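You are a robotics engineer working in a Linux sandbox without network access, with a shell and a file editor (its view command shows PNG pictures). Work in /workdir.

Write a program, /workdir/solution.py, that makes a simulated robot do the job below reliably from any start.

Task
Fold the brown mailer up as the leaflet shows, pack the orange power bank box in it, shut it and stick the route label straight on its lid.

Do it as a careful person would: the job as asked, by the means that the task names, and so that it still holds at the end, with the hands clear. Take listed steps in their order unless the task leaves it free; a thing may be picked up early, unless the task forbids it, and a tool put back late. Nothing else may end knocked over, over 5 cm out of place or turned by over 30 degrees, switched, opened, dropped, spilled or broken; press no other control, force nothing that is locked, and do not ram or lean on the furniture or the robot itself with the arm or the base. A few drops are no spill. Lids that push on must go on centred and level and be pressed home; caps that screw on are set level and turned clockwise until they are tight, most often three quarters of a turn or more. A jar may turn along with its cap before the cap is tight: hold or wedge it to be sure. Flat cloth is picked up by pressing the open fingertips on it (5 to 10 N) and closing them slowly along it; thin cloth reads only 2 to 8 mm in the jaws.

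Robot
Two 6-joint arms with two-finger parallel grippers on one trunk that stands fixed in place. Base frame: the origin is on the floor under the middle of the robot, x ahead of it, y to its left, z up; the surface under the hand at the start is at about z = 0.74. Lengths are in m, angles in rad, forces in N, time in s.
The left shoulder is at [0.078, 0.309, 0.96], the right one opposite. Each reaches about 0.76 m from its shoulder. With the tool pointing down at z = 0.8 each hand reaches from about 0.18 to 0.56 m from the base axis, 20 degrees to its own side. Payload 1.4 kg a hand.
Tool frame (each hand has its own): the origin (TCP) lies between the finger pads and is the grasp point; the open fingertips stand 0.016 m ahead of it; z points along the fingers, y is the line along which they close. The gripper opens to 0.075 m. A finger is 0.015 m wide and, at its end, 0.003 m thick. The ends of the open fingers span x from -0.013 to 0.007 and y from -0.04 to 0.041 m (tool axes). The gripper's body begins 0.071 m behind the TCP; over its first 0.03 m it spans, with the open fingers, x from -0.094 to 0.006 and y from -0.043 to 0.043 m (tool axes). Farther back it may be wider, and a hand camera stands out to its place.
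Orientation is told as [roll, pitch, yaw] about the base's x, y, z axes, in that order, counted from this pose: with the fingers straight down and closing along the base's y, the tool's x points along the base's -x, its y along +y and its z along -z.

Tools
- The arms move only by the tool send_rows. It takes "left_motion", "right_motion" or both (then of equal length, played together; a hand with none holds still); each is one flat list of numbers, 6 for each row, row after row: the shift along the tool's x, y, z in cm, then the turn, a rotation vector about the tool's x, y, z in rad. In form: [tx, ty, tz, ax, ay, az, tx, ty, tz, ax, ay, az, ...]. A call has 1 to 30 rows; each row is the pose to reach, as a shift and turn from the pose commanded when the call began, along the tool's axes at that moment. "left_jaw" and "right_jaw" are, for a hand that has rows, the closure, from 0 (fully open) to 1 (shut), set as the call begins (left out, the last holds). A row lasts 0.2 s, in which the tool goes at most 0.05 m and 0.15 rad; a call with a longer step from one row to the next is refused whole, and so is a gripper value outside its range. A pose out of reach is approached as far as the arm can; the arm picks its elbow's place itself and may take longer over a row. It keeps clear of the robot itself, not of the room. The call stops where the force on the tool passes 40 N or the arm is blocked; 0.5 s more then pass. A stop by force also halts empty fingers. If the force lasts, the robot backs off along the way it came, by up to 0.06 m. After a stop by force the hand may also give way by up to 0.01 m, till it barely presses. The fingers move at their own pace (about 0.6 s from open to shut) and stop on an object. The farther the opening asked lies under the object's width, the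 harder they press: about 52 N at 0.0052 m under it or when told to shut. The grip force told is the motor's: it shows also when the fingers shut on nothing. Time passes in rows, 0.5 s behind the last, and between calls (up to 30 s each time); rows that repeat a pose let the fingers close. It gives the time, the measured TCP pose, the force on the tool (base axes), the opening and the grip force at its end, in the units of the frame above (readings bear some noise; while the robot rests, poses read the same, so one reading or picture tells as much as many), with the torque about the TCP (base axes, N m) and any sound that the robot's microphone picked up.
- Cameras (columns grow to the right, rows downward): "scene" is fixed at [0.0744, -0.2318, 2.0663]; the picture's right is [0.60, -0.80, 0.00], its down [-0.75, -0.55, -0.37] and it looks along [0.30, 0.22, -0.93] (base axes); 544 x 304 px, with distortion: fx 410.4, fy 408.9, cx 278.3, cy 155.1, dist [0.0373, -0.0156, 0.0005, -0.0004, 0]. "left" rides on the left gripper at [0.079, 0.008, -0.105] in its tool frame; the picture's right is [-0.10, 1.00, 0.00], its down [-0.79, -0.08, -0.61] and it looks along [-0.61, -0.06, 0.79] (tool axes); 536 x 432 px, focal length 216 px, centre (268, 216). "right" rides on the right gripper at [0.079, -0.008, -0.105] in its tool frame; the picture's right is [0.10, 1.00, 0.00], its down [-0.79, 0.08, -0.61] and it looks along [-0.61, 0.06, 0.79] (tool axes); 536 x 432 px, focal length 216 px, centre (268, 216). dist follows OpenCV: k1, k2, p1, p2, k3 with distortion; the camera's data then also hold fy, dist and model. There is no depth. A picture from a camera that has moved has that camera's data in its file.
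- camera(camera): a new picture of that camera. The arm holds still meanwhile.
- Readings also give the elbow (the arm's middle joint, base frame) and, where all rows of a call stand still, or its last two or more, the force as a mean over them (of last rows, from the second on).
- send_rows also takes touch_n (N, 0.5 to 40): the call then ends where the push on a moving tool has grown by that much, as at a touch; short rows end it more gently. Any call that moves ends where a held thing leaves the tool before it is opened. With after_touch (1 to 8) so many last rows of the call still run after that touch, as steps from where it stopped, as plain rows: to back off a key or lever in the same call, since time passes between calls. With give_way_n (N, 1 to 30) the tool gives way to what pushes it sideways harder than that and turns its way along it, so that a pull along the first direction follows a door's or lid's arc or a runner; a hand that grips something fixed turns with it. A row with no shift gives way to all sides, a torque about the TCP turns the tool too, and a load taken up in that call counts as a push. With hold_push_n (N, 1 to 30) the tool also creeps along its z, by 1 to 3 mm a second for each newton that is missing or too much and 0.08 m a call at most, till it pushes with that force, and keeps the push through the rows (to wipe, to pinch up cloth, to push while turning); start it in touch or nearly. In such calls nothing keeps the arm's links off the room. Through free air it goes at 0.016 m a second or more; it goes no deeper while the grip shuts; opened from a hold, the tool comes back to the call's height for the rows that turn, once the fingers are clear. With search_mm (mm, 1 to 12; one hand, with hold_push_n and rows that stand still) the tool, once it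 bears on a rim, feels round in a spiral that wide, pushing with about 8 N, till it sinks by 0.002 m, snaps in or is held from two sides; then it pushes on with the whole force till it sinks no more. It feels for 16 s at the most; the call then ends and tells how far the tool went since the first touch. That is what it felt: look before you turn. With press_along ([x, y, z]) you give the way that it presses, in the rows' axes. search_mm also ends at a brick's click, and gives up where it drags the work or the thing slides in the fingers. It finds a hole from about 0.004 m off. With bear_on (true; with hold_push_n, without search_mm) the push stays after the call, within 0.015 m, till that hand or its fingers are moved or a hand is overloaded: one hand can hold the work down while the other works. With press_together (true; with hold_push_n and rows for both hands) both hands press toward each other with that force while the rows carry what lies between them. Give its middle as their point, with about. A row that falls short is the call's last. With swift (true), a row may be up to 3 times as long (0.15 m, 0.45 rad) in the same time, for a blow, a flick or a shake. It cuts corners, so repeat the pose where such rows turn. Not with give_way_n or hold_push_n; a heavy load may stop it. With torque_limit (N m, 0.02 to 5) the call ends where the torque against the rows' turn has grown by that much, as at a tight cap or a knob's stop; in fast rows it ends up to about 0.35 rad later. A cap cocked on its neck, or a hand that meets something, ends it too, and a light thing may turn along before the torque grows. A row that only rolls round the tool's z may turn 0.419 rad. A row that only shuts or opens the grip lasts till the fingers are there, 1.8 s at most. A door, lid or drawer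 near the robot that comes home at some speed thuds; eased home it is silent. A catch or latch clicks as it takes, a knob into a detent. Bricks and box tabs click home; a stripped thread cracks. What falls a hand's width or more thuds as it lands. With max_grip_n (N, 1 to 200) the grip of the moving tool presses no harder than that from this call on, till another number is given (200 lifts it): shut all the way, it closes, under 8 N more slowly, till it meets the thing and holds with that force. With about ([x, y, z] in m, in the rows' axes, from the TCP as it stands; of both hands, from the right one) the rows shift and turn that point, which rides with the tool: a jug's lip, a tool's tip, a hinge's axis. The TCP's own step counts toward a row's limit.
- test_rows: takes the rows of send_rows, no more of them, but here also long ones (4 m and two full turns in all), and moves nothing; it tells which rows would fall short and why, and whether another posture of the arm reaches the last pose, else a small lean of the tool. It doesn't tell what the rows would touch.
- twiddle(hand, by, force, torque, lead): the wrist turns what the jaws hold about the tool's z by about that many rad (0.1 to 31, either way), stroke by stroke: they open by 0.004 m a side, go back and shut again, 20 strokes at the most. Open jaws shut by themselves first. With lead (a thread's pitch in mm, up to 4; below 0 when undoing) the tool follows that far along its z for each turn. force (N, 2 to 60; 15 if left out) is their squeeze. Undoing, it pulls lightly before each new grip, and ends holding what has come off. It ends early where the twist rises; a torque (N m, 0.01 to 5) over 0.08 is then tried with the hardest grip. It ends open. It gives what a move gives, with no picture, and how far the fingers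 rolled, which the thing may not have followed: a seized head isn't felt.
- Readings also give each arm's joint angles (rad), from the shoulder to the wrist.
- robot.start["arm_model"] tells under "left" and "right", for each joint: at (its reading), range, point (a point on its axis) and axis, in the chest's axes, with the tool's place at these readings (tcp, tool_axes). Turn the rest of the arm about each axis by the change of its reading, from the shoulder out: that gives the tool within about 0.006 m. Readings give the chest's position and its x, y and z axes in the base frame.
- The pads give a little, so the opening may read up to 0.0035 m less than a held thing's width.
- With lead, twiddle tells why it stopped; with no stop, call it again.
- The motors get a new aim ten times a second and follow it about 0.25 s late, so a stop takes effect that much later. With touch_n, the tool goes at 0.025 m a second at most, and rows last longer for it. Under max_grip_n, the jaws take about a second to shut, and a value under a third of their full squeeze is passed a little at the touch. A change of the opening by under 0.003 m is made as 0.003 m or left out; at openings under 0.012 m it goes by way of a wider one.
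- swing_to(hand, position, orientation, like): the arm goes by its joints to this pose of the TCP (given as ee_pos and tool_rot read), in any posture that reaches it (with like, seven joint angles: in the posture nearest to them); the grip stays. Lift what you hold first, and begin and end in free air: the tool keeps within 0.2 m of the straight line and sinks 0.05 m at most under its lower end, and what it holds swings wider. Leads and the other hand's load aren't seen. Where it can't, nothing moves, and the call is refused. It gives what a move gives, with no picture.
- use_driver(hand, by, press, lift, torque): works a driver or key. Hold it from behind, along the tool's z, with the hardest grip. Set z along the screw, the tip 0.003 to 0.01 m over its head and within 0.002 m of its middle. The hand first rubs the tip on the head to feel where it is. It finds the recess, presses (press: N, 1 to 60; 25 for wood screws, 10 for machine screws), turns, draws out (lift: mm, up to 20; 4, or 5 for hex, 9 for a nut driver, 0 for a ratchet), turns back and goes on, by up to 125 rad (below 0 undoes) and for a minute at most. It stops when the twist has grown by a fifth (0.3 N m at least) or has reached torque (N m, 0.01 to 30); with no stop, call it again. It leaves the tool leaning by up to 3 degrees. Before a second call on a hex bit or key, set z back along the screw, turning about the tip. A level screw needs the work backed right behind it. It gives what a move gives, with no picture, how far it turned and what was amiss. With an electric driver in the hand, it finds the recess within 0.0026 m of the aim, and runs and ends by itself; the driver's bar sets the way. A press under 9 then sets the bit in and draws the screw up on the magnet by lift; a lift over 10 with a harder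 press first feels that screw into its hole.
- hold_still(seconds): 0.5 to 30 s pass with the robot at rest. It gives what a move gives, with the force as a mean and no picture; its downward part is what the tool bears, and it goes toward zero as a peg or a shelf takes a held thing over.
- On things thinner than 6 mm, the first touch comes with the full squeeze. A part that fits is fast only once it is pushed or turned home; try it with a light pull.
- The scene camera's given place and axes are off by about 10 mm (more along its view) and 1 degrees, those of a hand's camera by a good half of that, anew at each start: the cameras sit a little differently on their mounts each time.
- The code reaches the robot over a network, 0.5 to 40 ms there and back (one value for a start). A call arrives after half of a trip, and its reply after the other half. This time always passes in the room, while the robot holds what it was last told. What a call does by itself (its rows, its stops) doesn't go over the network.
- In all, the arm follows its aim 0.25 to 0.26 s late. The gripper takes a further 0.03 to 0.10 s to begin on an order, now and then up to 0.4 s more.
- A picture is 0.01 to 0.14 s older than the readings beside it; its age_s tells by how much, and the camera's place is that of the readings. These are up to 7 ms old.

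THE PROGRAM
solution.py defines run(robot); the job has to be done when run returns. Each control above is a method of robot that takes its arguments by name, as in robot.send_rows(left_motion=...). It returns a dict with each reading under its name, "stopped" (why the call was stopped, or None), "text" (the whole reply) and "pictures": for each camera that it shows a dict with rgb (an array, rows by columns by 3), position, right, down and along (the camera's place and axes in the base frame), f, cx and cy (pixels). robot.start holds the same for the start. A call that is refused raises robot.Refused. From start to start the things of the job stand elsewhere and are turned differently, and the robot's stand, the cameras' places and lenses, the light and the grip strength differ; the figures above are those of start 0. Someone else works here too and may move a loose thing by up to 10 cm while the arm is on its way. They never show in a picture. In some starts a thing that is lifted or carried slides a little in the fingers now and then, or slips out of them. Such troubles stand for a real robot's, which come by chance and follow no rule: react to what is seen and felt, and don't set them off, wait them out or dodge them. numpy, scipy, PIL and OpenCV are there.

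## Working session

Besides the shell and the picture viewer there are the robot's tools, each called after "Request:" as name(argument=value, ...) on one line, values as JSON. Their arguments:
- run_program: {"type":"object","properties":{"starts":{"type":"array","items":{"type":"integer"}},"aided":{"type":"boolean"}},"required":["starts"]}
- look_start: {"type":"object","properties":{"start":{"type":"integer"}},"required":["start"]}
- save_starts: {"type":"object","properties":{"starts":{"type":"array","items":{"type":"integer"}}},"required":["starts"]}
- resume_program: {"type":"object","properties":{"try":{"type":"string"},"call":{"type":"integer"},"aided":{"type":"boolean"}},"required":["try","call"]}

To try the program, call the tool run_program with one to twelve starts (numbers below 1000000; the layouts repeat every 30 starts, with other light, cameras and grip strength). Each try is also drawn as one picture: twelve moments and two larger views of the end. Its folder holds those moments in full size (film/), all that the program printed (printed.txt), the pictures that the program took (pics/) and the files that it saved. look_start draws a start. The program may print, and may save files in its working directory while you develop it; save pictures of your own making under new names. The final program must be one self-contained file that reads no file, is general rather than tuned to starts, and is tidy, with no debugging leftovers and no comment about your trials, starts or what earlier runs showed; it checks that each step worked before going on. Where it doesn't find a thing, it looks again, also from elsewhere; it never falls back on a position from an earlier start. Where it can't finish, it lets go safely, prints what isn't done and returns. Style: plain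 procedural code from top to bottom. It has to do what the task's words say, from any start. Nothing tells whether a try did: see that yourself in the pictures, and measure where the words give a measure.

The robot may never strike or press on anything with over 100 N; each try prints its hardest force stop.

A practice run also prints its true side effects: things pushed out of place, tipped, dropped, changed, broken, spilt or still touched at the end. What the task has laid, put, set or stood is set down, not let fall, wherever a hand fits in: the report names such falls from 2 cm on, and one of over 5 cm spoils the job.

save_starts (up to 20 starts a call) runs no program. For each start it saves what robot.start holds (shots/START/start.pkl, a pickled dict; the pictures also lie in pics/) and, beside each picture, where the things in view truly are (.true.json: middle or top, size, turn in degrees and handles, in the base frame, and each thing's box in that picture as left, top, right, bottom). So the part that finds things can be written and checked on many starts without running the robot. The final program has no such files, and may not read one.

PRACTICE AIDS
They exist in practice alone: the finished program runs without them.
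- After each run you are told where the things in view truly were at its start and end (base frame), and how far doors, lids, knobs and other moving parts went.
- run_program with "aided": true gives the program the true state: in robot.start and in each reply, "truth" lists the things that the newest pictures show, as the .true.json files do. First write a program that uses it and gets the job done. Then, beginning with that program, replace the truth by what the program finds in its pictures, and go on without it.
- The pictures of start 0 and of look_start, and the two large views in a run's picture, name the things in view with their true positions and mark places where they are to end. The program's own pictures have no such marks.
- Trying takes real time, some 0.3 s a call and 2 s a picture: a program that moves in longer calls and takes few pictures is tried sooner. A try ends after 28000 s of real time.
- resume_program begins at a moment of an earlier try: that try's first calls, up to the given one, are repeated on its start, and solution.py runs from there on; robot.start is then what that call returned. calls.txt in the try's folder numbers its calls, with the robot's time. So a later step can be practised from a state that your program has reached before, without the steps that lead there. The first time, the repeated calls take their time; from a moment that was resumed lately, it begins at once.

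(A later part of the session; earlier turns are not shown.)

```bash
cd /workdir; cat src/a_geometry.py src/b_arm.py
```

```text
"""Fold the mailer, pack the power bank in it, shut it and stick the label on its lid.

Lengths are in mm and forces in N. Joint angles are in rad, all other angles in degrees.
"""
import functools
import itertools
import re
from types import SimpleNamespace

import cv2
import numpy as np
from scipy.ndimage import map_coordinates
from scipy.optimize import least_squares
from scipy.sparse.csgraph import dijkstra
from scipy.spatial.transform import Rotation

HANDS = ('left', 'right')
OTHER = {'left': 'right', 'right': 'left'}
TABLE = 740.0
X, Y, Z = np.eye(3)

# What the program knows about the robot and the room; run() fills it in.
S = SimpleNamespace()


class Failed(Exception):
    """A step did not work."""


# ---------------------------------------------------------------- geometry

def cos(degrees):
    return np.cos(np.radians(degrees))


def sin(degrees):
    return np.sin(np.radians(degrees))


def unit(v):
    return np.asarray(v, float) / np.linalg.norm(v, axis=-1, keepdims=True)


def wrap(degrees, period=360):
    return (degrees + period / 2) % period - period / 2


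def from_rotvec(v):
    return Rotation.from_rotvec(v).as_matrix()


def to_rotvec(R):
    return Rotation.from_matrix(R).as_rotvec()


def spin(axis, radians):
    """Rotation matrices about a unit axis, for one angle or many."""
    K = np.array([[0, -axis[2], axis[1]], [axis[2], 0, -axis[0]], [-axis[1], axis[0], 0]])
    a = np.asarray(radians, float)[..., None, None]
    return np.eye(3) + np.sin(a) * K + (1 - np.cos(a)) * (K @ K)


def turn(axis, degrees):
    return spin(axis, np.radians(degrees))


def pose(p, R=np.eye(3)):
    p = np.asarray(p, float)
    T = np.zeros(np.broadcast_shapes(p.shape[:-1], R.shape[:-2]) + (4, 4))
    T[..., :3, :3], T[..., :3, 3], T[..., 3, 3] = R, p, 1
    return T


def on_table(x, y, yaw):
    return pose([x, y, TABLE], turn(Z, yaw))


def yaw_of(T):
    return np.degrees(np.arctan2(T[1, 0], T[0, 0]))


def inverse(T):
    return np.linalg.inv(T)


def apply(T, points):
    return np.asarray(points, float) @ np.swapaxes(T[..., :3, :3], -1, -2) + (
        T[..., None, :3, 3] if np.ndim(points) > 1 else T[..., :3, 3])


def nudged(T, twist):
    """T shifted and turned about its own origin, along the base axes."""
    return pose(T[:3, 3] + twist[:3], from_rotvec(twist[3:]) @ T[:3, :3])


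def difference(A, B):
    """The twist that nudges B into A."""
    return np.r_[A[:3, 3] - B[:3, 3], to_rotvec(A[:3, :3] @ B[:3, :3].T)]


def pointing(fingers, camera_side):
    """Tool axes from the way the fingers point and the side that the camera is on."""
    z = unit(fingers)
    y = unit(np.cross(z, camera_side))
    return np.array([np.cross(y, z), y, z]).T


# ---------------------------------------------------------------- the mailer's shape
# Mailer frame: origin under the middle of its base, x to its right, y toward the lid.
# A name ending in + or - is the panel on the +x or -x side.

CARD = 3.0


def both_sides(half):
    return half + [(-x, y) for x, y in reversed(half) if x]


def list_panels():
    """Each panel: its parent, a point on its crease, the way it points when flat, its outline."""
    panels = {
        'base': (None, (0, 0), (0, 1), both_sides([(88.2, -51.5), (88.2, 51.5)])),
        'front': ('base', (0, -51.5), (0, -1),
                  both_sides([(0, -100.5), (7.5, -103.5), (11, -111.2), (85, -111.2), (85, -51.5)])),
        'back': ('base', (0, 51.5), (0, 1), both_sides([(85, 51.5), (85, 110.5)])),
        'lid': ('back', (0, 110.5), (0, 1), both_sides([(76.8, 110.5), (76.8, 210.2)])),
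        'tuck': ('lid', (0, 210.2), (0, 1),
                 both_sides([(72.3, 210.2), (72.3, 243), (69.5, 253), (61.5, 261), (50, 264.3)])),
    }
    ear = [(85, 54.8), (128, 54.8), (132.3, 59), (132.3, 93.5), (107.5, 108), (85, 108.8)]
    for mark, s in (('+', 1), ('-', -1)):
        for name, parent, crease, outline in (
                ('front ear', 'front', (85, -81.8), [(x, -y) for x, y in reversed(ear)]),
                ('back ear', 'back', (85, 81.8), ear),
                ('outer', 'base', (88.2, 0), [(88.2, -53.3), (147.2, -53.3), (147.2, 53.3), (88.2, 53.3)]),
                ('top', 'outer' + mark, (147.2, 0), [(147.2, -49.3), (154, -49.3), (154, 49.3), (147.2, 49.3)]),
                ('inner', 'top' + mark, (154, 0), [(154, -49), (210.8, -46.3), (210.8, -10), (213.8, -8),
                                                   (213.8, 8), (210.8, 10), (210.8, 46.3), (154, 49)]),
                ('wing', 'lid', (76.8, 171), [(76.8, 112.5), (85, 114.5), (94.5, 118.8), (103, 124.8), (112, 134),
                                              (120, 145), (126.7, 156), (126.7, 186.5), (76.8, 204.2)])):
            panels[name + mark] = (parent, (s * crease[0], crease[1]), (s, 0), [(s * x, y) for x, y in outline[::s]])
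    return panels


PANELS = list_panels()
NAMES = list(PANELS)
CREASE = {name: np.array([*panel[1], CARD / 2]) for name, panel in PANELS.items()}
OUTWARD = {name: np.array([*panel[2], 0.0]) for name, panel in PANELS.items()}
CREASE_FRAME = {name: pose(CREASE[name], np.array([out, np.cross(Z, out), Z]).T) for name, out in OUTWARD.items()}
OUTLINE = {name: np.array([(x, y, CARD / 2) for x, y in panel[3]]) for name, panel in PANELS.items()}
MIDDLE = {name: pose((points.min(0) + points.max(0)) / 2) for name, points in OUTLINE.items()}
HALF = {name: (np.ptp(points, axis=0) + CARD * Z) / 2 for name, points in OUTLINE.items()}
FLAT = {name: 0.0 for name in NAMES[1:]}
SIGN = {'+': 1, '-': -1}
OPPOSITE = {'+': '-', '-': '+'}


def mailer(box, folds):
    """The mailer at a pose with its creases at some angles, and each panel's way from the flat blank to its place."""
    poses = {'base': box}
    for name in NAMES[1:]:
        poses[name] = poses[PANELS[name][0]] @ hinge(name, folds[name])
    return SimpleNamespace(box=box, folds=folds, poses=poses)


@functools.lru_cache(2000)
def hinge(name, degrees):
    R = turn(np.cross(OUTWARD[name], Z), degrees)
    return pose(CREASE[name] - R @ CREASE[name], R)


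def folded(m, folds):
    return mailer(m.box, {**m.folds, **folds})


def moved(m, box):
    return mailer(box, m.folds)


def crease_frame(m, name):
    """At a panel's crease: x along the panel when flat, y along the crease, z the way it folds."""
    return m.poses[PANELS[name][0]] @ CREASE_FRAME[name]


def blocks_of(m, *kinds):
    """Thin blocks, each a pose and half sizes, for all panels or those of some kinds."""
    return [(m.poses[name] @ MIDDLE[name], HALF[name]) for name in NAMES if not kinds or name.rstrip('+-') in kinds]


def corners_of(m):
    return np.vstack([apply(m.poses[name], OUTLINE[name]) for name in NAMES])


# ---------------------------------------------------------------- the arms

SIDE = {'left': -1, 'right': 1}
FOOT = {hand: pose([60, -300 * SIDE[hand], 960]) for hand in HANDS}
JOINTS = [0, 1, 3, 4, 5, 6]
LOW = np.array([-2.58, -1.53, 0.04, -1.53, 0.04, -2.05])
HIGH = np.array([3.01, 2.05, 2.85, 1.53, 3.10, 2.05])
LINKS = np.array([(20, 0, 0), (0, 0, 264), (-60, 0, 245), (0, 0, 74), (0, 0, 0), (44, 0, 166.3)])
STIFFNESS = np.array([80, 80, 80, 10, 10, 10]) * 1e3       # of the motors, N mm / rad
SAG = np.array([0, 1.3, 1.3, 10, 8, 10]) * 1e-6            # of the gears behind them, rad / (N mm)
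BACKLASH = np.array([2, 1.5, 0.7, 1.3, 2.8, 1.7]) * 1e-3
FRICTION = np.array([9, 24, 18, 21, 20, 17]) * 1e-3        # how far a moving joint trails its aim
DOWN = np.diag([-1.0, 1.0, -1.0])
TIP = np.array([0, 0, 16.0])
OPEN = 75.0


def chain(hand, q):
    """The tool's pose, the joints' axes and a point on each, for one posture or many."""
    s, foot = SIDE[hand], S.arm[hand].foot
    q = np.asarray(q, float) - [0, 0, 0, 0, np.pi / 2, 0]
    R, p = foot[:3, :3], np.broadcast_to(foot[:3, 3], q.shape[:-1] + (3,))
    axes, points = [], []
    for j, axis in enumerate((s * Z, Y, Y, Y, s * X, s * Z)):
        R = R @ spin(axis, q[..., j])
        axes.append(R @ axis)
        points.append(p)
        p = p + R @ LINKS[j]
    return pose(p, R), np.stack(axes, -2), np.stack(points, -2)


def forward(hand, q):
    return chain(hand, q)[0]


def posture(hand, T):
    """Joint angles for tool poses; NaN where the arm is too short."""
    s, T = SIDE[hand], inverse(S.arm[hand].foot) @ T
    wrist = T[..., :3, 3] - T[..., :3, :3] @ LINKS[5]
    yaw = np.arctan2(wrist[..., 1], wrist[..., 0])
    R = spin(Z, -yaw) @ T[..., :3, :3]
    pitch = np.arctan2(R[..., 0, 2], R[..., 2, 2]) % (2 * np.pi)
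    out = np.hypot(wrist[..., 0], wrist[..., 1]) - LINKS[0, 0] - LINKS[3, 2] * np.sin(pitch)
    up = wrist[..., 2] - LINKS[3, 2] * np.cos(pitch)
    upper, fore = np.linalg.norm(LINKS[1:3], axis=1)
    with np.errstate(invalid='ignore'):
        bend = np.arccos((out ** 2 + up ** 2 - upper ** 2 - fore ** 2) / (2 * upper * fore))
    shoulder = np.arctan2(out, up) - np.arctan2(fore * np.sin(bend), upper + fore * np.cos(bend))
    elbow = bend + np.arctan2(-LINKS[2, 0], LINKS[2, 2])
    return np.stack([s * yaw, shoulder, elbow, pitch - shoulder - elbow,
                     np.pi / 2 - s * np.arcsin(np.clip(R[..., 1, 2], -1, 1)),
                     s * np.arctan2(R[..., 1, 0], R[..., 1, 1])], -1)


def told_pose(hand, q):
    """The pose that the robot reports, or must be told, for motor angles."""
    return FOOT[hand] @ inverse(S.arm[hand].foot) @ forward(hand, q)


def motor_angles(hand, told):
    return posture(hand, S.arm[hand].foot @ inverse(FOOT[hand]) @ told)


def joint_margin(q):
    """How far postures keep from the joints' ends, in rad; below 0 if out of reach."""
    return np.nan_to_num(np.minimum(q - LOW, HIGH - q), nan=-1).min(-1)


def load_torques(axes, points, place, force):
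    return (axes * np.cross(place[..., None, :] - points, np.asarray(force, float)[..., None, :])).sum(-1)


def weight_torques(hand, q):
    T, axes, points = chain(hand, q)
    total = 0
    for weight, last_joint, place in ((11.8, 1, (points[..., 1, :] + points[..., 2, :]) / 2),
                                      (9.8, 2, (points[..., 2, :] + points[..., 3, :]) / 2),
                                      (4.9, 4, points[..., 4, :]), (7.8, 5, apply(T, [-35, 0, -100]))):
        total = total + load_torques(axes, points, place, -weight * Z) * (np.arange(6) <= last_joint)
    return total


def misreading(hand, q):
    """True joint angles less the motors' readings."""
    return S.arm[hand].zero + S.arm[hand].sag * weight_torques(hand, q)


def tool_pose(hand):
    """Where the tool truly is."""
    arm = S.arm[hand]
    lag = arm.aim + arm.lead - arm.read
    strain = np.sign(lag) * BACKLASH + SAG * STIFFNESS * (lag - np.clip(lag, -arm.friction, arm.friction))
    return forward(hand, arm.read + misreading(hand, arm.read) - strain)


# ---------------------------------------------------------------- keeping clear

FINGER_BALLS = np.array([(0, 2, 11, 5.5), (-2, 3, -4, 8), (-14, 3, -6, 7), (-3, 5, -24, 11), (-26, 5, -24, 11),
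                         (-4, 10, -45, 13), (-30, 10, -45, 13), (-56, 10, -48, 12), (-85, 10, -57, 12)], float)
PALM_BALLS = np.array([(x, y, -80, 19) for x in (-12, -46, -80) for y in (-25, 0, 25)] + [
    (-44, 0, -112, 34), (-44, 0, -145, 34), (-44, 0, -172, 38), (79, 0, -105, 18), (45, 0, -118, 13),
    (15, 0, -115, 13)], float)

NO_LOAD = np.zeros((0, 4))

TRUNK = [(pose([0, 0, 600]), np.array([168, 480, 262])), (pose([-50, 0, 1000]), np.array([110, 130, 400])),
         (pose([60, 300, 900]), np.array([66, 66, 110])), (pose([60, -300, 900]), np.array([66, 66, 110]))]


def arm_balls(hand, q, gap):
    """Centres and radii of balls that cover fingers, palm, camera and arm. The two fingertips come first."""
    T, axes, points = chain(hand, q)
    fingers = [(x, s * (y + gap / 2), z, r) for x, y, z, r in FINGER_BALLS for s in (1, -1)]
    balls = np.vstack([fingers, PALM_BALLS, S.arm[hand].load])
    elbow, wrist = points[..., 2:3, :], points[..., 3:4, :]
    forearm = elbow + (wrist - elbow) * np.linspace(0, 1, 6)[:, None]
    motor = points[..., 4:5, :] + SIDE[hand] * axes[..., 4:5, :] * np.array([[-70], [39]])
    return np.concatenate([apply(T, balls[:, :3]), motor, forearm], -2), np.r_[balls[:, 3], 40, 29, [38] * 6]


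def gap_to_blocks(balls, blocks):
    """For each posture, the least distance from the balls to any of the blocks."""
    centres, radii = balls
    if not blocks:
        return np.full(centres.shape[:-2], 1e3)
    poses, halves = (np.array(part) for part in zip(*blocks))
    axes = poses[:, :3, :3].transpose(1, 2, 0).reshape(3, -1)
    origins = np.einsum('bi,bij->jb', poses[:, :3, 3], poses[:, :3, :3])
    beyond = np.abs((centres @ axes).reshape(*centres.shape[:-1], 3, -1) - origins) - halves.T
    distance = np.sqrt((np.maximum(beyond, 0) ** 2).sum(-2)) + np.minimum(beyond.max(-2), 0)
    return (distance.min(-1) - radii).min(-1)


def gap_to_balls(balls, others):
    distance = np.linalg.norm(balls[0][..., :, None, :] - others[0][..., None, :, :], axis=-1)
    return (distance - balls[1][:, None] - others[1]).min((-1, -2))


def gap_to_table(balls):
    return (balls[0][..., 2] - balls[1]).min(-1) - TABLE


def gap_to_trunk(balls):
    return gap_to_blocks(balls, TRUNK)
```

```bash
cd /workdir; cat src/c_motion.py src/d_vision.py
```

```text
# ---------------------------------------------------------------- moving

def way(p, R, tip=TIP, push=(0, 0, 0)):
    """A waypoint: the tool's point `tip` lies at p, its axes are R, and it bears on things with `push`."""
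    return SimpleNamespace(p=np.array(p, float), R=R, tip=np.array(tip, float), push=np.array(push, float))


def placed(frame, ways):
    """Waypoints given in a frame, in the base frame."""
    R = frame[:3, :3]
    return [way(apply(frame, w.p), R @ w.R, w.tip, R @ w.push) for w in ways]


def pose_of(w):
    return pose(w.p - w.R @ w.tip, w.R)


def take_readings(reply):
    for hand in HANDS:
        arm = S.arm[hand]
        R = Rotation.from_euler('xyz', reply[hand + '_tool_rot']).as_matrix() @ DOWN
        arm.read = motor_angles(hand, pose(np.array(reply[hand + '_ee_pos']) * 1e3, R))
        if not np.abs(arm.read - np.array(reply[hand + '_joint angles'])[JOINTS]).max() < 0.004:
            arm.read = np.array(reply[hand + '_joint angles'])[JOINTS]
        arm.gap, arm.squeeze = reply[hand + '_finger_gap'] * 1e3, reply[hand + '_finger_force']
    S.text = reply['text']


def restart_from_readings(hand, command=None):
    """Plan on from where the arm is; `command` is the pose that it was last told, if not that same one."""
    arm = S.arm[hand]
    arm.command = told_pose(hand, arm.read) if command is None else command
    arm.aim, arm.lead = arm.read, np.nan_to_num(motor_angles(hand, arm.command) - arm.read)
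    arm.q, arm.push = arm.read + misreading(hand, arm.read), np.zeros(3)


def send(aims, jaws=None, **options):
    """Run the motors through lists of aims, leading each joint by the lag that its friction causes."""
    poses, sources = {hand: [S.arm[hand].command] for hand in aims}, []
    for k in range(len(next(iter(aims.values())))):
        steps = {}
        for hand in aims:
            arm, change = S.arm[hand], aims[hand][k] - S.arm[hand].aim
            arm.lead = np.where(np.abs(change) > 3e-4, np.sign(change) * (arm.friction + BACKLASH), arm.lead)
            arm.aim = aims[hand][k]
            steps[hand] = difference(told_pose(hand, np.clip(arm.aim + arm.lead, LOW, HIGH)), poses[hand][-1])
        rows = 1 + int(max(max(np.linalg.norm(d[:3]) / 48, np.linalg.norm(d[3:]) / 0.145) for d in steps.values()))
        sources += [k] * rows
        for hand, step in steps.items():
            poses[hand] += [nudged(poses[hand][-1], step * (i + 1) / rows) for i in range(rows)]
    for first in range(0, len(sources), 30):
        call = dict(options)
        for hand in aims:
            batch = inverse(S.arm[hand].command) @ np.array(poses[hand][1:][first:first + 30])
            S.arm[hand].command = poses[hand][1:][first:first + 30][-1]
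            call[hand + '_motion'] = np.c_[batch[:, :3, 3] / 10, to_rotvec(batch[:, :3, :3])].ravel().tolist()
            if hand in (jaws or {}):
                call[hand + '_jaw'] = float(1 - jaws[hand] / OPEN)
        reply = S.robot.send_rows(**call)
        take_readings(reply)
        if reply['stopped'] or 'out of reach' in reply['text']:
            halted = [hand for hand in HANDS if hand in aims or f'({hand} hand)' in (reply['stopped'] or '')]
            for hand in halted:
                S.arm[hand].command, S.arm[hand].lost = told_pose(hand, S.arm[hand].read), True
            cut = re.search(r'row (\d+).*held thing left', reply['stopped'] or '')
            if cut and not S.carrying:
                return send({hand: aims[hand][sources[first + int(cut[1]) - 1]:] for hand in aims}, jaws, **options)
            for hand in halted:
                restart_from_readings(hand)
            raise Failed(reply['stopped'] or 'the arm fell short of a pose')


def motor_aims(hand, q, tip=TIP, push=(0, 0, 0)):
    """What the motors must read for the arm to take postures and push there."""
    T, axes, points = chain(hand, q)
    return q - misreading(hand, q) + load_torques(axes, points, apply(T, tip), push) * (1 / STIFFNESS + SAG)


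def move(ways, speed=100, jaws=None, extra=0, **options):
    """Move one or both hands in straight lines through lists of waypoints; speed is in mm a second."""
    aims = {hand: [] for hand in ways}
    state = {hand: (S.arm[hand].q, S.arm[hand].push) for hand in ways}
    for i in range(max(map(len, ways.values()))):
        legs, rows = {}, 1
        for hand in ways:
            w, (q, push) = ways[hand][min(i, len(ways[hand]) - 1)], state[hand]
            begin = forward(hand, q) @ pose(w.tip)
            step = difference(pose(w.p, w.R), begin)
            legs[hand] = (w, begin, step, push)
            rows = max(rows, np.linalg.norm(step[:3]) / (0.2 * speed), np.linalg.norm(step[3:]) / 0.08,
                       np.linalg.norm(w.push - push) / 4)
        shares = np.linspace(0, 1, int(np.ceil(rows - 1e-3)) + 1)[1:]
        for hand, (w, begin, step, push) in legs.items():
            q = posture(hand, np.array([nudged(begin, step * t) for t in shares]) @ pose(-w.tip))
            if joint_margin(q).min() < -0.03:
                raise Failed(f'the {hand} hand cannot reach {np.round(w.p)}')
            aims[hand] += list(motor_aims(hand, q, w.tip, push + (w.push - push) * shares[:, None]) + extra)
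            state[hand] = (q[-1], w.push)
    for hand in ways:
        S.arm[hand].q, S.arm[hand].push = state[hand]
    send(aims, jaws, **options)


def drive(hand, ways, most=20, speed=60, extra=0):
    """Go through waypoints against a springy load, making up after each for what the arm lacks, by `most` mm at most."""
    arm = S.arm[hand]
    for w in ways:
        move({hand: [w]}, speed, extra=extra)
        extra = extra + 0.8 * (arm.q - posture(hand, tool_pose(hand)))
        extra *= min(1, most / max(np.linalg.norm(apply(forward(hand, arm.q + extra), w.tip) - w.p), 1))
    return extra


def set_jaws(hand, gap, force=None):
    options = {} if force is None else {'max_grip_n': force}
    send({hand: [S.arm[hand].aim]}, {hand: gap}, **options)


def wait(seconds):
    take_readings(S.robot.hold_still(seconds=seconds))


def settle(hand, tolerance=1.0):
    """In free air, take out what the arm still lacks to its aim."""
    arm = S.arm[hand]
    for _ in range(3):
        lacking = arm.aim - arm.read
        if np.linalg.norm(apply(forward(hand, arm.aim), TIP) - apply(forward(hand, arm.read), TIP)) < tolerance:
            return
        onward = lacking * arm.lead > 0
        back = np.where(np.abs(lacking) > 0.003, lacking - (arm.lead + lacking), arm.lead)
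        arm.lead = np.where(onward, arm.lead + lacking, back)
        send({hand: [arm.aim]})


def clearance(hand, q, gap, blocks, other=None):
    """How far postures keep from the table, the trunk, the other arm and the blocks."""
    balls = arm_balls(hand, q, gap)
    other = other or arm_balls(OTHER[hand], S.arm[OTHER[hand]].q, S.arm[OTHER[hand]].gap)
    return np.minimum.reduce([gap_to_table(balls), gap_to_trunk(balls) - 10, gap_to_balls(balls, other),
                              gap_to_blocks(balls, blocks)])


def joint_path(hand, corners, per_row=1):
    """Postures along straight lines in joint space, so many to a row."""
    path = []
    for a, b in zip(corners, corners[1:]):
        probe = forward(hand, np.linspace(a, b, 9))
        length = np.linalg.norm(np.diff(probe[:, :3, 3], axis=0), axis=1).sum()
        rows = int(max(length / 38, np.linalg.norm(b - a) / 0.13)) + 1
        path += list(np.linspace(a, b, rows * per_row + 1)[1:])


def stopovers(hand, begin, goal, count):
    """Random postures above and behind those on the direct way between two."""
    random = np.random.default_rng(0)
    T = forward(hand, begin + (goal - begin) * np.clip(random.uniform(-1, 2, (count, 1)), 0, 1))
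    fingers, spread = T[:, :3, 2], random.uniform(0.1, 1, (count, 1))
    shift = spread * (Z * random.uniform(0, 300, (count, 1)) + random.normal(0, 50, (count, 3)))
    tilt = spread * (np.cross(Z, fingers) * random.random((count, 1)) + random.normal(0, 0.25, (count, 3)))
    q = posture(hand, pose(T[:, :3, 3] + shift - fingers * random.uniform(0, 90, (count, 1)), from_rotvec(tilt) @ T[:, :3, :3]))
    return q[joint_margin(q) > 0.05]


def free_path(hand, goal, gap, blocks):
    """A short path in joint space that keeps 25 mm clear, or near its two ends as far as they do."""
    ends = np.array([S.arm[hand].q, goal])
    room, places = clearance(hand, ends, gap, blocks), forward(hand, ends)[:, :3, 3]

    def is_free(q, gain):
        away = np.linalg.norm(forward(hand, q)[:, None, :3, 3] - places, axis=-1)
        return clearance(hand, q, gap, blocks) >= np.minimum(25, (room - 2 + gain * away).min(1))

    for count, gain in ((100, 0.1), (200, 0.03), (400, 0)):
        nodes = stopovers(hand, *ends, count)
        nodes = np.vstack([ends, nodes[is_free(nodes, 2 * gain)]])
        cost = np.linalg.norm(nodes[:, None] - nodes, axis=-1) ** 1.2 + 0.4
        checked = set()
        for _ in range(400):
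            lengths, toward = dijkstra(cost, indices=1, return_predecessors=True)
            if lengths[0] > 100:
                break
            route = [0]
            while route[-1] != 1:
                route.append(toward[route[-1]])
            for leg in set(zip(route, route[1:])) - checked:
                if is_free(joint_path(hand, nodes[list(leg)], 3), gain).all():
                    checked.add(leg)
                else:
                    cost[leg] = cost[leg[::-1]] = 1e3
            if checked >= set(zip(route, route[1:])):
                return joint_path(hand, nodes[route])
    raise Failed(f'the {hand} hand has no free way')


def travel(hand, goal, gap=None):
    """Bring a hand through free air to a posture, and its jaws to an opening."""
    arm = S.arm[hand]
    if joint_margin(goal) < -0.03:
        raise Failed(f'the {hand} hand cannot reach its goal')
    path = free_path(hand, goal, max(arm.gap, gap or 0), obstacles() + blocks_of(S.mailer))
    arm.q, arm.push = goal, np.zeros(3)
    send({hand: list(motor_aims(hand, np.vstack([path, goal])))}, None if gap is None else {hand: gap})
    if arm.lost:
        command_anew(hand)


def command_anew(hand):
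    """After a call that was cut short, make sure of the commanded pose again by naming one."""
    T = told_pose(hand, S.arm[hand].aim)
    take_readings(S.robot.swing_to(hand=hand, position=(T[:3, 3] / 1e3).tolist(), orientation=Rotation.from_matrix(
        T[:3, :3] @ DOWN).as_euler('xyz').tolist(), like=np.insert(S.arm[hand].aim, 2, 0).tolist()))
    restart_from_readings(hand, T)
    S.arm[hand].lost = False


def parking(hand):
    return posture(hand, pose([230, -470 * SIDE[hand], 990], pointing(-Z, [-1, SIDE[hand] * 0.6, 0])))


def park(hand, gap=None):
    if np.abs(S.arm[hand].q - parking(hand)).max() > 0.15:
        travel(hand, parking(hand), gap)


def obstacles():
    return list(S.things.values())


# ---------------------------------------------------------------- pictures

def lens_pose(picture):
    u, _, vt = np.linalg.svd(np.array([picture['right'], picture['down'], picture['along']]).T)
    return pose(np.array(picture['position']) * 1e3, u @ vt)


def view_of(picture, camera, T):
    return SimpleNamespace(camera=camera, T=T, guess=T, rgb=np.asarray(picture['rgb'], np.float32),
                           focal=np.array([picture['f'], picture.get('fy', picture['f'])]),
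                           centre=np.array([picture['cx'], picture['cy']]) - 0.5,
                           dist=np.array(picture.get('dist', [0.0] * 5)))


def look(camera):
    """Take a picture; it comes with the best guess of where the camera was."""
    picture = S.robot.camera(camera=camera)['pictures'][camera]
    return view_of(picture, camera, S.scene if camera == 'scene' else tool_pose(camera) @ S.arm[camera].mount)


def project(view, points):
    """Pixels and depths of points."""
    local = (points - view.T[:3, 3]) @ view.T[:3, :3]
    depth = np.maximum(local[..., 2], np.maximum(np.abs(local[..., :2]).max(-1) / 3, 1e-3))
    x, y = local[..., 0] / depth, local[..., 1] / depth
    if view.dist.any():
        k1, k2, p1, p2, k3 = view.dist
        r = np.minimum(x * x + y * y, 1)
        grow = 1 + r * (k1 + r * (k2 + r * k3))
        x, y = x * grow + 2 * p1 * x * y + p2 * (r + 2 * x * x), y * grow + p1 * (r + 2 * y * y) + 2 * p2 * x * y
    return np.stack([x, y], -1) * view.focal + view.centre, local[..., 2]


def pixel_size(view, frame):
    return np.linalg.norm(view.T[:3, 3] - frame[:3, 3]) / view.focal[0]


def sample(image, pixels):
    """Values at pixels, in between them too; 0 outside the picture."""
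    where = [pixels[..., 1], pixels[..., 0]]
    if image.ndim == 2:
        return map_coordinates(image, where, order=1)
    return np.stack([map_coordinates(image[..., k], where, order=1) for k in range(image.shape[2])], -1)


def blurred(image, pixels):
    return cv2.GaussianBlur(image.astype(np.float32), (0, 0), pixels)


def is_card(rgb):
    r, g, b = np.moveaxis(rgb + 1, -1, 0)
    return (r > 1.08 * g) & (r < 1.68 * g) & (g > 1.33 * b) & (r > 40)


def is_table(rgb):
    r, g, b = np.moveaxis(rgb + 1, -1, 0)
    return (g > 1.35 * r) & (b > 1.2 * r) & (b < 1.45 * g) & (g > 22)


def orangeness(rgb):
    return np.clip((rgb[..., 0] - 1.25 * rgb[..., 1] - 12) / 22, 0, 1)


def whiteness(rgb):
    return np.clip((rgb.min(-1) - 90) / 70, 0, 1)


def search_outline(view, frame, outline, inside, outside, stages):
    """Shift and turn a frame, level, till its outline best parts `inside` from `outside`; and how well, up to 1.

    outline(frame) gives points and their outward directions in the picture.
    Each stage is how far to shift and in what steps, then the same for the turn.
    """
    for reach, step, turns, turn_step in stages:
        blur = max(0.5, 0.4 * step / pixel_size(view, frame))
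        within, without = blurred(inside, blur), blurred(outside, blur)
        shifts = np.arange(-reach, reach + step / 2, step)
        grid = np.stack(np.meshgrid(shifts, shifts, [0]), -1).reshape(-1, 1, 3)
        begin, best = frame, -1
        for yaw in np.arange(-turns, turns + turn_step / 2, turn_step):
            turned = nudged(begin, np.r_[0, 0, 0, Z * np.radians(yaw)])
            points, outward = outline(turned)
            pixels, margin = project(view, points + grid)[0], outward * (0.6 + 1.5 * blur)
            scores = (sample(within, pixels - margin) * sample(without, pixels + margin)).sum(1) / max(len(points), 1)
            if scores.max() > best:
                best, frame = scores.max(), nudged(turned, np.r_[grid[scores.argmax(), 0], 0, 0, 0])
    return frame, best


def block_outline(view, T, half, count=60):
    corners = apply(T, np.array(list(itertools.product((-1, 1), repeat=3))) * half)
    ring = corners[cv2.convexHull(project(view, corners)[0].astype(np.float32), returnPoints=False).ravel()]
    sides = np.roll(ring, -1, 0) - ring
    ends = np.cumsum(np.linalg.norm(sides, axis=1))
    places = np.interp((np.arange(count) + 0.5) / count * ends[-1], np.r_[0, ends], np.arange(len(ring) + 1))
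    side = places.astype(int)
    points = ring[side] + sides[side] * (places - side)[:, None]
    along = project(view, points + unit(sides[side]))[0] - project(view, points)[0]
    return points, unit(along + 1e-9)[:, ::-1] * [1, -1]


# ---------------------------------------------------------------- seeing the mailer

def list_edges():
    """Points along the panels' edges on the flat blank, their outward normals and their panels."""
    points, normals, owners = [], [], []
    for index, outline in enumerate(OUTLINE.values()):
        for a, b in zip(outline, np.roll(outline, -1, 0)):
            length = np.linalg.norm(b - a)
            if length > 7.5:
                for t in np.linspace(3 / length, 1 - 3 / length, int(length / 4)):
                    points.append(a + (b - a) * t)
                    normals.append(np.cross(b - a, Z) / length)
                    owners.append(index)
    return np.array(points), np.array(normals), np.array(owners)


def draw_blank():
    """A map of the flat blank, a pixel a millimetre, that tells the panel at each place."""
    plan = np.full((560, 560), -1, np.int16)
    for index, outline in enumerate(OUTLINE.values()):
        cv2.fillPoly(plan, [np.round((outline[:, :2] + 279.5) * 16).astype(np.int32)], index, shift=4)
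    return plan


def list_carriers():
    """carriers[i, j] tells whether the crease of panel j moves panel i."""
    carriers = np.eye(len(NAMES), dtype=bool)
    for i, name in enumerate(NAMES[1:], 1):
        carriers[i] |= carriers[NAMES.index(PANELS[name][0])]
    return carriers


EDGE_POINTS, EDGE_NORMALS, EDGE_OWNERS = list_edges()
PLAN = draw_blank()
CARRIERS = list_carriers()


def first_hits(poses, eye, points):
    """Along rays from the eye through points: the first panel met (or -1), and how far away it is."""
    rays = unit(points - eye)
    local = inverse(poses)
    origins = local[:, :3, :3] @ eye + local[:, :3, 3]
    directions = rays @ np.swapaxes(local[:, :3, :3], 1, 2)
    reach = (CARD / 2 - origins[:, 2:]) / (directions[..., 2] + 1e-9)
    places = np.clip(origins[:, None, :2] + directions[..., :2] * reach[..., None] + 280, 0, 559).astype(int)
    reach[(PLAN[places[..., 1], places[..., 0]] != np.arange(len(poses))[:, None]) | (reach < 0)] = np.inf
    return np.where(np.isfinite(reach.min(0)), reach.argmin(0), -1), reach.min(0)


def visible_edges(view, m, chosen=slice(None)):
    """The edge points that a view shows: place, panel, pixel, outward direction, and if no panel is behind them."""
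    poses, eye, owners = np.array(list(m.poses.values())), view.T[:3, 3], EDGE_OWNERS[chosen]
    R = poses[owners, :3, :3]
    points = np.einsum('nij,nj->ni', R, EDGE_POINTS[chosen]) + poses[owners, :3, 3]
    normals, faces = np.einsum('nij,nj->ni', R, EDGE_NORMALS[chosen]), R[:, :, 2]
    facing, tangents = ((eye - points) * faces).sum(1), np.cross(normals, faces)
    points = points - faces * (np.sign(facing * ((eye - points) * normals).sum(1)) * CARD / 2)[:, None]
    across = unit(np.cross(tangents, points - eye))
    across *= np.sign((across * normals).sum(1))[:, None]
    pixels, depth = project(view, points)
    distance = np.linalg.norm(points - eye, axis=1)
    _, nearest = first_hits(poses, eye, points)
    behind, beyond = first_hits(poses, eye, points + across * np.maximum(4, 3 * depth / view.focal[0])[:, None])
    outward = unit(project(view, points + tangents)[0] - pixels + 1e-9)[:, ::-1] * [1, -1]
    outward *= np.sign((outward * (project(view, points + across)[0] - pixels)).sum(1))[:, None]
    size = np.array(view.rgb.shape[1::-1])
    keep = (depth > 30) & (nearest > distance - 8) & (pixels > 2).all(1) & (pixels < size - 3).all(1)
    keep &= (behind < 0) | (beyond > distance + 10)
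    return SimpleNamespace(points=points[keep], owners=owners[keep], pixels=pixels[keep], outward=outward[keep],
                           clear=behind[keep] < 0)


def measure_edges(view, edges, reach):
    """How far outward of each edge point, in pixels, the card ends; and how much that can be trusted.

    An edge against the table counts fully. One against anything else counts a little, and only from close by.
    """
    offsets = np.arange(-reach - 3, reach + 3.01, 0.5)
    colours = sample(view.rgb, edges.pixels[:, None] + edges.outward[:, None] * offsets[:, None])
    card, n = is_card(colours[:, :-12]), np.arange(len(colours))
    warmth, shade = colours[..., 0] - 0.8 * colours[..., 1], np.log(colours + 12)
    outer = (warmth[:, 4:-8] - warmth[:, 8:-4]) / 8
    inner = np.abs(shade[:, 4:-8] - shade[:, 8:-4]).mean(-1) / 0.1
    misses, trust = np.zeros(len(n)), np.zeros(len(n))
    for step, fitting, worth in ((inner, card & (reach < 5) & (view.camera != 'scene'), 0.1),
                                 (outer, card & is_table(colours[:, 12:]) & edges.clear[:, None], 1)):
        k = (step * fitting / (1 + (offsets[6:-6] / reach) ** 2))[:, 1:-1].argmax(1) + 1
        a, b, c = step[n, k - 1], step[n, k], step[n, k + 1]
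        found = fitting[n, k] & (b > 1)
        misses[found] = (offsets[k + 6] + 0.25 * np.clip((a - c) / np.minimum(a - 2 * b + c, -1e-6), -2, 2))[found]
        trust[found] = worth
    return misses, trust


def edge_rates(view, edges, m):
    """How the edges move outward in the picture with the camera's twist, and with the mailer's twist and creases."""
    here = edges.points
    gradient = np.stack([((project(view, here + 0.1 * axis)[0] - edges.pixels) * edges.outward).sum(1) / 0.1
                         for axis in (X, Y, Z)], -1)
    camera = -np.c_[gradient, np.cross(here - view.T[:3, 3], gradient)]
    whole = np.c_[gradient, np.cross(here - m.box[:3, 3], gradient)]
    creases = [np.cross(here - apply(T, CREASE[name]), gradient) @ T[:3, :3] @ np.cross(OUTWARD[name], Z)
               for name, T in m.poses.items()]
    return camera, np.c_[whole, (np.radians(creases).T * CARRIERS[edges.owners])[:, 1:]]


def spreads(mm, degrees):
    return np.maximum(np.r_[np.broadcast_to(mm, 3), np.radians(np.broadcast_to(degrees, 3))], 1e-5)


def varied(m, x):
    """The mailer with its pose and its creases changed by the numbers in x."""
    return mailer(nudged(m.box, x[:6]), {name: m.folds[name] + change for name, change in zip(NAMES[1:], x[6:])})


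def fit_mailer(views, m, spread, camera_spreads, reaches, begin=0):
    """Fit the mailer's pose, its creases and the cameras' poses to the edges in some views.

    The spreads say how far each may be from what is given. The views' poses are changed in place.
    """
    shared, spread = len(spread), np.hstack([spread, *camera_spreads])
    x = np.hstack([np.zeros(shared) + begin] + [difference(view.T, view.guess) for view in views])
    for reach in reaches:
        now, rates, misses, trusts = varied(m, x), [], [], []
        for i, view in enumerate(views):
            edges = visible_edges(view, now)
            miss, trust = measure_edges(view, edges, reach / 2 + 1 if view.camera == 'scene' else reach)
            rate = np.zeros((len(miss), len(x)))
            rate[:, shared + 6 * i:shared + 6 * i + 6], rate[:, :shared] = edge_rates(view, edges, now)
            rates.append(rate)
            misses.append(miss)
            trusts.append(trust)
        J, miss, trust, step = np.vstack(rates), np.concatenate(misses), np.concatenate(trusts), np.zeros(len(x))
        for scale in (reach / 2, reach / 3, reach / 5, reach / 6):
            weight = 0.5 * trust / (1 + ((miss - J @ step) / scale) ** 2) / max(1, reach / 4) ** 2
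            information = (J.T * weight) @ J + np.diag(spread ** -2.0)
            step = np.linalg.solve(information, J.T @ (weight * miss) - x / spread ** 2)
        x += step
        for i, view in enumerate(views):
            view.T = nudged(view.guess, x[shared + 6 * i:shared + 6 * i + 6])
    good = np.abs(miss - J @ step)[trust == 1] < 0.8
    return SimpleNamespace(mailer=varied(m, x), changes=x[:shared], count=good.sum(), share=good.sum() / max(len(good), 1),
                           covariance=np.linalg.inv(information))


def search_mailer(view, m, stages):
    """Where on the table a view shows the mailer, folded as it is given."""
    def outline(box):
        edges = visible_edges(view, moved(m, box), slice(None, None, 3))
        return edges.points[edges.clear], edges.outward[edges.clear]

    card = is_card(view.rgb)
    return search_outline(view, m.box, outline, card, is_table(view.rgb) + 0.3 * ~card, stages)


def cover(view, m):
    """How much more card than table, in square mm, a view shows where the mailer would be."""
    pixels, depth = project(view, corners_of(m))
    pixels, mask, first = np.round(pixels * 8 - 4).astype(np.int32), np.zeros(view.evidence.shape, np.uint8), 0
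    for outline in OUTLINE.values():
        own, first = slice(first, first + len(outline)), first + len(outline)
        if depth[own].min() > 5:
            cv2.fillPoly(mask, [pixels[own]], 1, shift=4)
    return cv2.sumElems(view.evidence * mask)[0]


def edge_support(view, m, index):
    """The same for the edges that one crease moves, by how many of them the view shows."""
    edges = visible_edges(view, m, CARRIERS[EDGE_OWNERS, index])
    profile = sample(view.shade, edges.pixels[:, None] + edges.outward[:, None] * np.arange(-3, 4)[:, None])
    steps = np.abs(profile[:, 2:] - profile[:, :-2]).max(1)
    return 25 * ((np.minimum(steps / 0.2, 1) - 0.45) * is_card(sample(view.rgb, edges.pixels - 4 * edges.outward))).sum()


def mailer_spread(shift, turn_by, folds, slack=0.3):
    """How far the mailer, lying on the table, and its creases may be from what is expected."""
    return np.r_[spreads([shift, shift, 0.3], [0.2, 0.2, turn_by]), [folds.get(name, slack) for name in NAMES[1:]]]


def track_mailer(views, m, spread):
    """Find the mailer near where it is expected: first roughly, a number at a time, then by its edges."""
    for view in views:
        evidence = is_card(view.rgb).astype(np.float32) - is_table(view.rgb)
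        view.evidence = cv2.resize(evidence, None, fx=0.5, fy=0.5, interpolation=cv2.INTER_AREA)
        view.evidence *= (2 * min(pixel_size(view, m.box), 2.5)) ** 2
        view.shade = np.log(blurred(view.rgb[..., 0], 0.7) + 12)

    def scan(x, i, reach, count, close_views=()):
        def merit(x):
            now = varied(m, x)
            return (sum(cover(view, now) for view in views) - 30 * ((x / spread) ** 2).sum()
                    + sum(edge_support(view, now, i - 5) for view in close_views))
        return max((x + t * np.diag(spread)[i] for t in np.linspace(-reach, reach, count)), key=merit)

    x, loose = np.zeros(len(spread)), np.flatnonzero(spread > np.r_[spreads(2, 1), [4] * len(FLAT)])
    cameras = [spreads(1, 0.04) if view.camera == 'scene' else spreads(1.3, 0.3) for view in views]
    for reach, count in ((2.5, 11), (1.5, 9), (1, 9), (0.4, 5)):
        for i in loose:
            x = scan(x, i, reach, count)
    x = fit_mailer(views, m, spread, cameras, (12, 9, 6, 5), x).changes
    for i in loose[loose > 5]:
        x = scan(x, i, 3, 25, [view for view in views if view.camera != 'scene'])
    return fit_mailer(views, m, spread, cameras, (4, 4, 3), x)
```

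```bash
cd /workdir; cat src/e_room.py old/e_calibrate.py
```

```text
# ---------------------------------------------------------------- seeing the other things
# Label frame: origin in its middle, y from the end that stands out of the feeder to the other.
# Leaflet frame: origin in the middle of its foot, y toward its back.

BANK = np.array([55, 25, 15.0])
LABEL = np.array([30, 37, 0.0])
FEEDER = np.array([60, 59, 37.5])
FEEDER_AT = pose([0, 46, -37.5])
LEAFLET = np.array([210, 164, 8.0])
LEAFLET_AT = pose([0, 0, 0], turn(X, 56)) @ pose([0, 164, -8])
GRID = np.stack(np.meshgrid(np.arange(100, 1000, 4.0), np.arange(-700, 900, 4.0), [TABLE], indexing='ij'), -1)[:, :, 0]


def largest_part(mask):
    _, parts, stats, _ = cv2.connectedComponentsWithStats(mask.astype(np.uint8))
    return (parts == 1 + stats[1:, cv2.CC_STAT_AREA].argmax()) if len(stats) > 1 else mask


def from_above(view, height=0):
    """What a view shows at the places of the grid, at some height over the table."""
    return sample(view.rgb, project(view, GRID + height * Z)[0])


def find_table(view):
    """Where on the grid the table is bare, and where it is at all."""
    bare = cv2.morphologyEx(is_table(from_above(view)).astype(np.uint8), cv2.MORPH_OPEN, np.ones((3, 3)))
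    bare = largest_part(cv2.dilate(bare, np.ones((1, 61)))) & (bare > 0)
    if bare.sum() < 10000:
        raise Failed('the table is not to be seen')
    low, high = np.percentile(GRID[bare], [0.3, 99.7], axis=0)
    return bare, ((GRID >= low) & (GRID <= high)).all(-1)


def find_leaflet(view):
    def outline(frame):
        points, outward = block_outline(view, frame @ LEAFLET_AT @ pose(8 * Z), LEAFLET * [1, 1, 0], 100)
        low = points[:, 2] < TABLE + 90
        return points[low], outward[low]

    frame, score = search_outline(view, on_table(720, 80, -90), outline, whiteness(view.rgb) * ~is_card(view.rgb),
                                  is_table(view.rgb), [(300, 15, 24, 4), (16, 4, 4, 1)])
    return frame if score > 0.3 else None


def find_bank(view, near=None):
    """The pose of the power bank box where it lies flat: on the table, or about where it is expected."""
    orange = cv2.morphologyEx(orangeness(view.rgb), cv2.MORPH_CLOSE, np.ones((3, 3)))
    if near is None:
        spot = cv2.boxFilter(orangeness(from_above(view, 25)) * S.table, -1, (21, 21))
        near, stages = pose(GRID.reshape(-1, 3)[spot.argmax()] + 15 * Z), [(42, 7, 90, 10)]
    else:
        stages = [(24, 4, 18, 6)]
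    frame, score = search_outline(view, near, lambda T: block_outline(view, T, BANK), orange, 1 - orange,
                                  stages + [(6, 2, 8, 2), (2, 0.5, 2, 0.5)])
    return frame if score > 0.3 else None


def find_label(view, near, stages):
    """The label's pose, about where it is expected."""
    light = np.clip(view.rgb[..., 2] / max(np.percentile(sample(view.rgb[..., 2], project(
        view, apply(near, np.random.default_rng(0).uniform(-LABEL, LABEL, (200, 3))))[0]), 90), 120), 0, 1)
    white = np.clip((light - 0.5) / 0.35, 0, 1)
    frame, score = search_outline(view, near, lambda T: block_outline(view, T, LABEL), white, 1 - white, stages)
    return frame if score > 0.3 else None


def find_feeder(view):
    """The pose of the label on its feeder."""
    white = whiteness(view.rgb) * ~is_card(view.rgb)
    dark = (view.rgb.max(-1) < 150) & ~is_table(view.rgb) & ~is_card(view.rgb)
    top = project(view, GRID + 75 * Z)[0]
    spot = np.minimum(cv2.boxFilter(sample(white, top), -1, (15, 15)), 1.5 * cv2.boxFilter(
        sample(dark.astype(np.float32), top), -1, (41, 41))) * cv2.erode(S.table.astype(np.uint8), np.ones((9, 9)))
    around = cv2.boxFilter(sample(is_table(view.rgb).astype(np.float32), top), -1, (71, 71))
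    near = pose(GRID.reshape(-1, 3)[(spot * around ** 2).argmax()] + 75 * Z, turn(Z, -90))
    near, score = search_outline(view, near, lambda T: block_outline(view, T @ FEEDER_AT, FEEDER), dark,
                                 is_table(view.rgb), [(24, 6, 180, 6), (6, 2, 4, 2)])
    return find_label(view, near, [(21, 3, 9, 3), (3, 1, 3, 1)]) if score > 0.25 else None


def find_blank(view):
    box, score = search_mailer(view, mailer(on_table(420, 80, 0), FLAT), [(270, 15, 180, 6), (12, 4, 4, 1)])
    return box if score > 0.35 else None


# ---------------------------------------------------------------- calibrating the arms on the flat blank

FINGERTIPS = np.array([[5.5, -39.4, 16], [5.5, 39.4, 16]])     # the corners that the hand's camera sees
ZERO_SPREAD = np.array([8, 12, 12, 60, 30, 50]) * 1e-3


def wake_up(robot):
    S.robot, S.arm = robot, {}
    S.scene = lens_pose(robot.start['pictures']['scene'])
    S.box, S.folds = pose([0, 0, -1e4]), {name: 0.0 for name in NAMES[1:]}
    S.feeder = S.bank = S.leaflet = None
    S.carrying = False
    for hand in HANDS:
        S.arm[hand] = SimpleNamespace(foot=FOOT[hand], zero=np.zeros(6), sag=SAG, friction=FRICTION, lost=False)
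    take_readings(robot.start)
    for hand in HANDS:
        arm = S.arm[hand]
        arm.mount = arm.given_mount = inverse(told_pose(hand, arm.read)) @ lens_pose(robot.start['pictures'][hand])
        restart_from_readings(hand)
        arm.lost = True


def viewing_postures(hand, count):
    """Postures, as unlike as may be, from which the hand's camera sees much of the blank."""
    random = np.random.default_rng(1)
    n = 3000
    tilt, bearing, roll = 45 * np.sqrt(random.random(n)), random.uniform(0, 360, n), random.uniform(0, 360, n)
    R = turn(Z, bearing) @ turn(Y, tilt) @ turn(Z, roll) @ DOWN
    middle = apply(S.box, [0, 50, 0])
    T = pose(middle + random.uniform([-220, -250, 95], [120, 250, 190], (n, 3)), R)
    q = posture(hand, T)
    camera = T @ S.arm[hand].mount
    usable = joint_margin(q) > 0.15
    usable &= (unit(middle - camera[:, :3, 3]) * (camera[:, :3, :3] @ unit([0, -0.3, 1]))).sum(1) > cos(27)
    q = q[usable]
    q = q[clearance(hand, q, OPEN, obstacles()) > 35]
    if len(q) < count:
        raise Failed(f'the {hand} hand cannot look at the blank')
    scaled, chosen = q * [1.5, 0.7, 0.7, 1, 1.5, 1], [q[:, 5].argmin()]
    while len(chosen) < count:
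        chosen.append(np.linalg.norm(scaled[:, None] - scaled[chosen], axis=2).min(1).argmax())
    return sorted(q[chosen], key=lambda p: p[5])


def find_fingertips(views):
    """The pixels of the open fingertips: the ends of what never shows card in the hand's pictures."""
    warmth = np.max([cv2.GaussianBlur(view.rgb[..., 0] - view.rgb[..., 2], (0, 0), 0.7) for view in views], 0)
    guesses = project(SimpleNamespace(**{**vars(views[0]), 'T': S.arm[views[0].camera].mount}), FINGERTIPS)[0]
    tips = []
    for guess in guesses:
        grid = guess + np.stack(np.meshgrid(np.arange(-40, 40, 0.25), np.arange(-35, 45, 0.25)), -1)
        patch = sample(warmth, grid)
        _, parts = cv2.connectedComponents((patch < 0.55 * np.percentile(patch, 70) + 5).astype(np.uint8))
        finger = parts == np.bincount(parts[-1], weights=parts[-1] > 0).argmax()
        rows, columns = np.nonzero(finger)
        end = rows < rows.min() + 8
        if rows.min() == 0 or not 8 < end.sum() / 4 < 80:
            return None
        tips.append([grid[0, 0, 0] + columns[end].mean() / 4, grid[rows.min(), 0, 1]])
    return np.array(tips)


def solve_calibration(sightings, tips, blank):
    """Find the arms' errors, the cameras' mounts and the blank's pose that explain all the sightings.

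    With the tool down in front of its shoulder, an arm reads its position nearly right, whatever its errors.
    """
    trusted = {hand: pose(np.array([[300, 300, 800], [450, 300, 800], [350, 300, 950]]) * [1, -SIDE[hand], 1], DOWN)
               for hand in HANDS}

    def unpack(x):
        for hand, part in zip(HANDS, x[3:].reshape(2, -1)):
            arm = S.arm[hand]
            arm.zero, arm.sag = part[:6] * ZERO_SPREAD, SAG * (1 + 0.2 * part[6:12])
            arm.mount = nudged(arm.given_mount, part[12:18] * spreads(7, 1))
            arm.foot = nudged(FOOT[hand], part[18:] * spreads([20, 10, 10], [0.2, 0.4, 0]) - [0, 0, 0, 0, 0.015, 0])
        return on_table(*(blank[:2, 3] + 25 * x[:2]), yaw_of(blank) + 1.5 * x[2])

    def misses(x):
        box, parts = unpack(x), [x]
        for hand in HANDS:
            q = motor_angles(hand, trusted[hand])
            parts.append((forward(hand, q + misreading(hand, q)) - trusted[hand])[:, :3, 3].ravel() / 3)
            own = [s for s in sightings if s.view.camera == hand]
            if own:
                read = np.array([s.read for s in own])
                tools = forward(hand, read + misreading(hand, read) - BACKLASH * np.array([s.heading for s in own]))
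                cameras = blank @ inverse(box) @ tools @ S.arm[hand].mount
                parts += [s.whiten @ difference(camera, s.view.T) for s, camera in zip(own, cameras)]
            if tips.get(hand) is not None:
                lens = SimpleNamespace(**{**vars(own[0].view), 'T': S.arm[hand].mount})
                parts.append((project(lens, FINGERTIPS)[0] - tips[hand]).ravel() * 1.5)
        return np.concatenate(parts)

    result = least_squares(misses, np.zeros(51), loss='soft_l1', f_scale=2, max_nfev=20)
    box = unpack(result.x)
    for hand in HANDS:
        S.arm[hand].q = S.arm[hand].aim + misreading(hand, S.arm[hand].aim)
    return box, np.sqrt(np.mean(result.fun ** 2))


def sight_blank(hand, blank):
    """Where the hand's camera is, told by the blank's outline; None if that is not plain to see."""
    view = look(hand)
    found, _ = search_mailer(view, S.box, S.folds, np.arange(-64, 65, 8), (-8, -4, 0, 4, 8))
    view.T = blank @ inverse(found) @ view.T
    fit = fit_mailer([view], blank, S.folds, spreads(0, 0), {}, spreads(25, 7), (20, 14, 10, 6, 4, 3, 3))
    arm = S.arm[hand]
    lag = arm.aim + arm.lead - arm.read
    if fit.count < 70 or fit.share < 0.85 or np.abs(lag).max() > 0.06:
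        return None
    covariance = fit.covariance[-6:, -6:] + np.diag(spreads(0.7, 0.15) ** 2)
    return SimpleNamespace(view=view, read=arm.read, heading=np.sign(arm.lead), lag=lag,
                           whiten=np.linalg.inv(np.linalg.cholesky(covariance)))


def calibrate():
    blank, sightings, tips = S.box, [], {}
    for hand in HANDS:
        for q in viewing_postures(hand, 10):
            travel(hand, q, OPEN)
            sighting = sight_blank(hand, blank)
            if sighting:
                sightings.append(sighting)
                if len(sightings) % 3 == 1:
                    S.box, _ = solve_calibration(sightings, tips, blank)
        own = [s for s in sightings if s.view.camera == hand]
        tips[hand] = find_fingertips([s.view for s in own]) if len(own) > 4 else None
        S.arm[hand].friction = np.median([FRICTION, FRICTION] + [np.abs(s.lag) for s in own], 0)
        park(hand)
    S.box, misfit = solve_calibration(sightings, tips, blank)
    return sightings, tips, misfit
```

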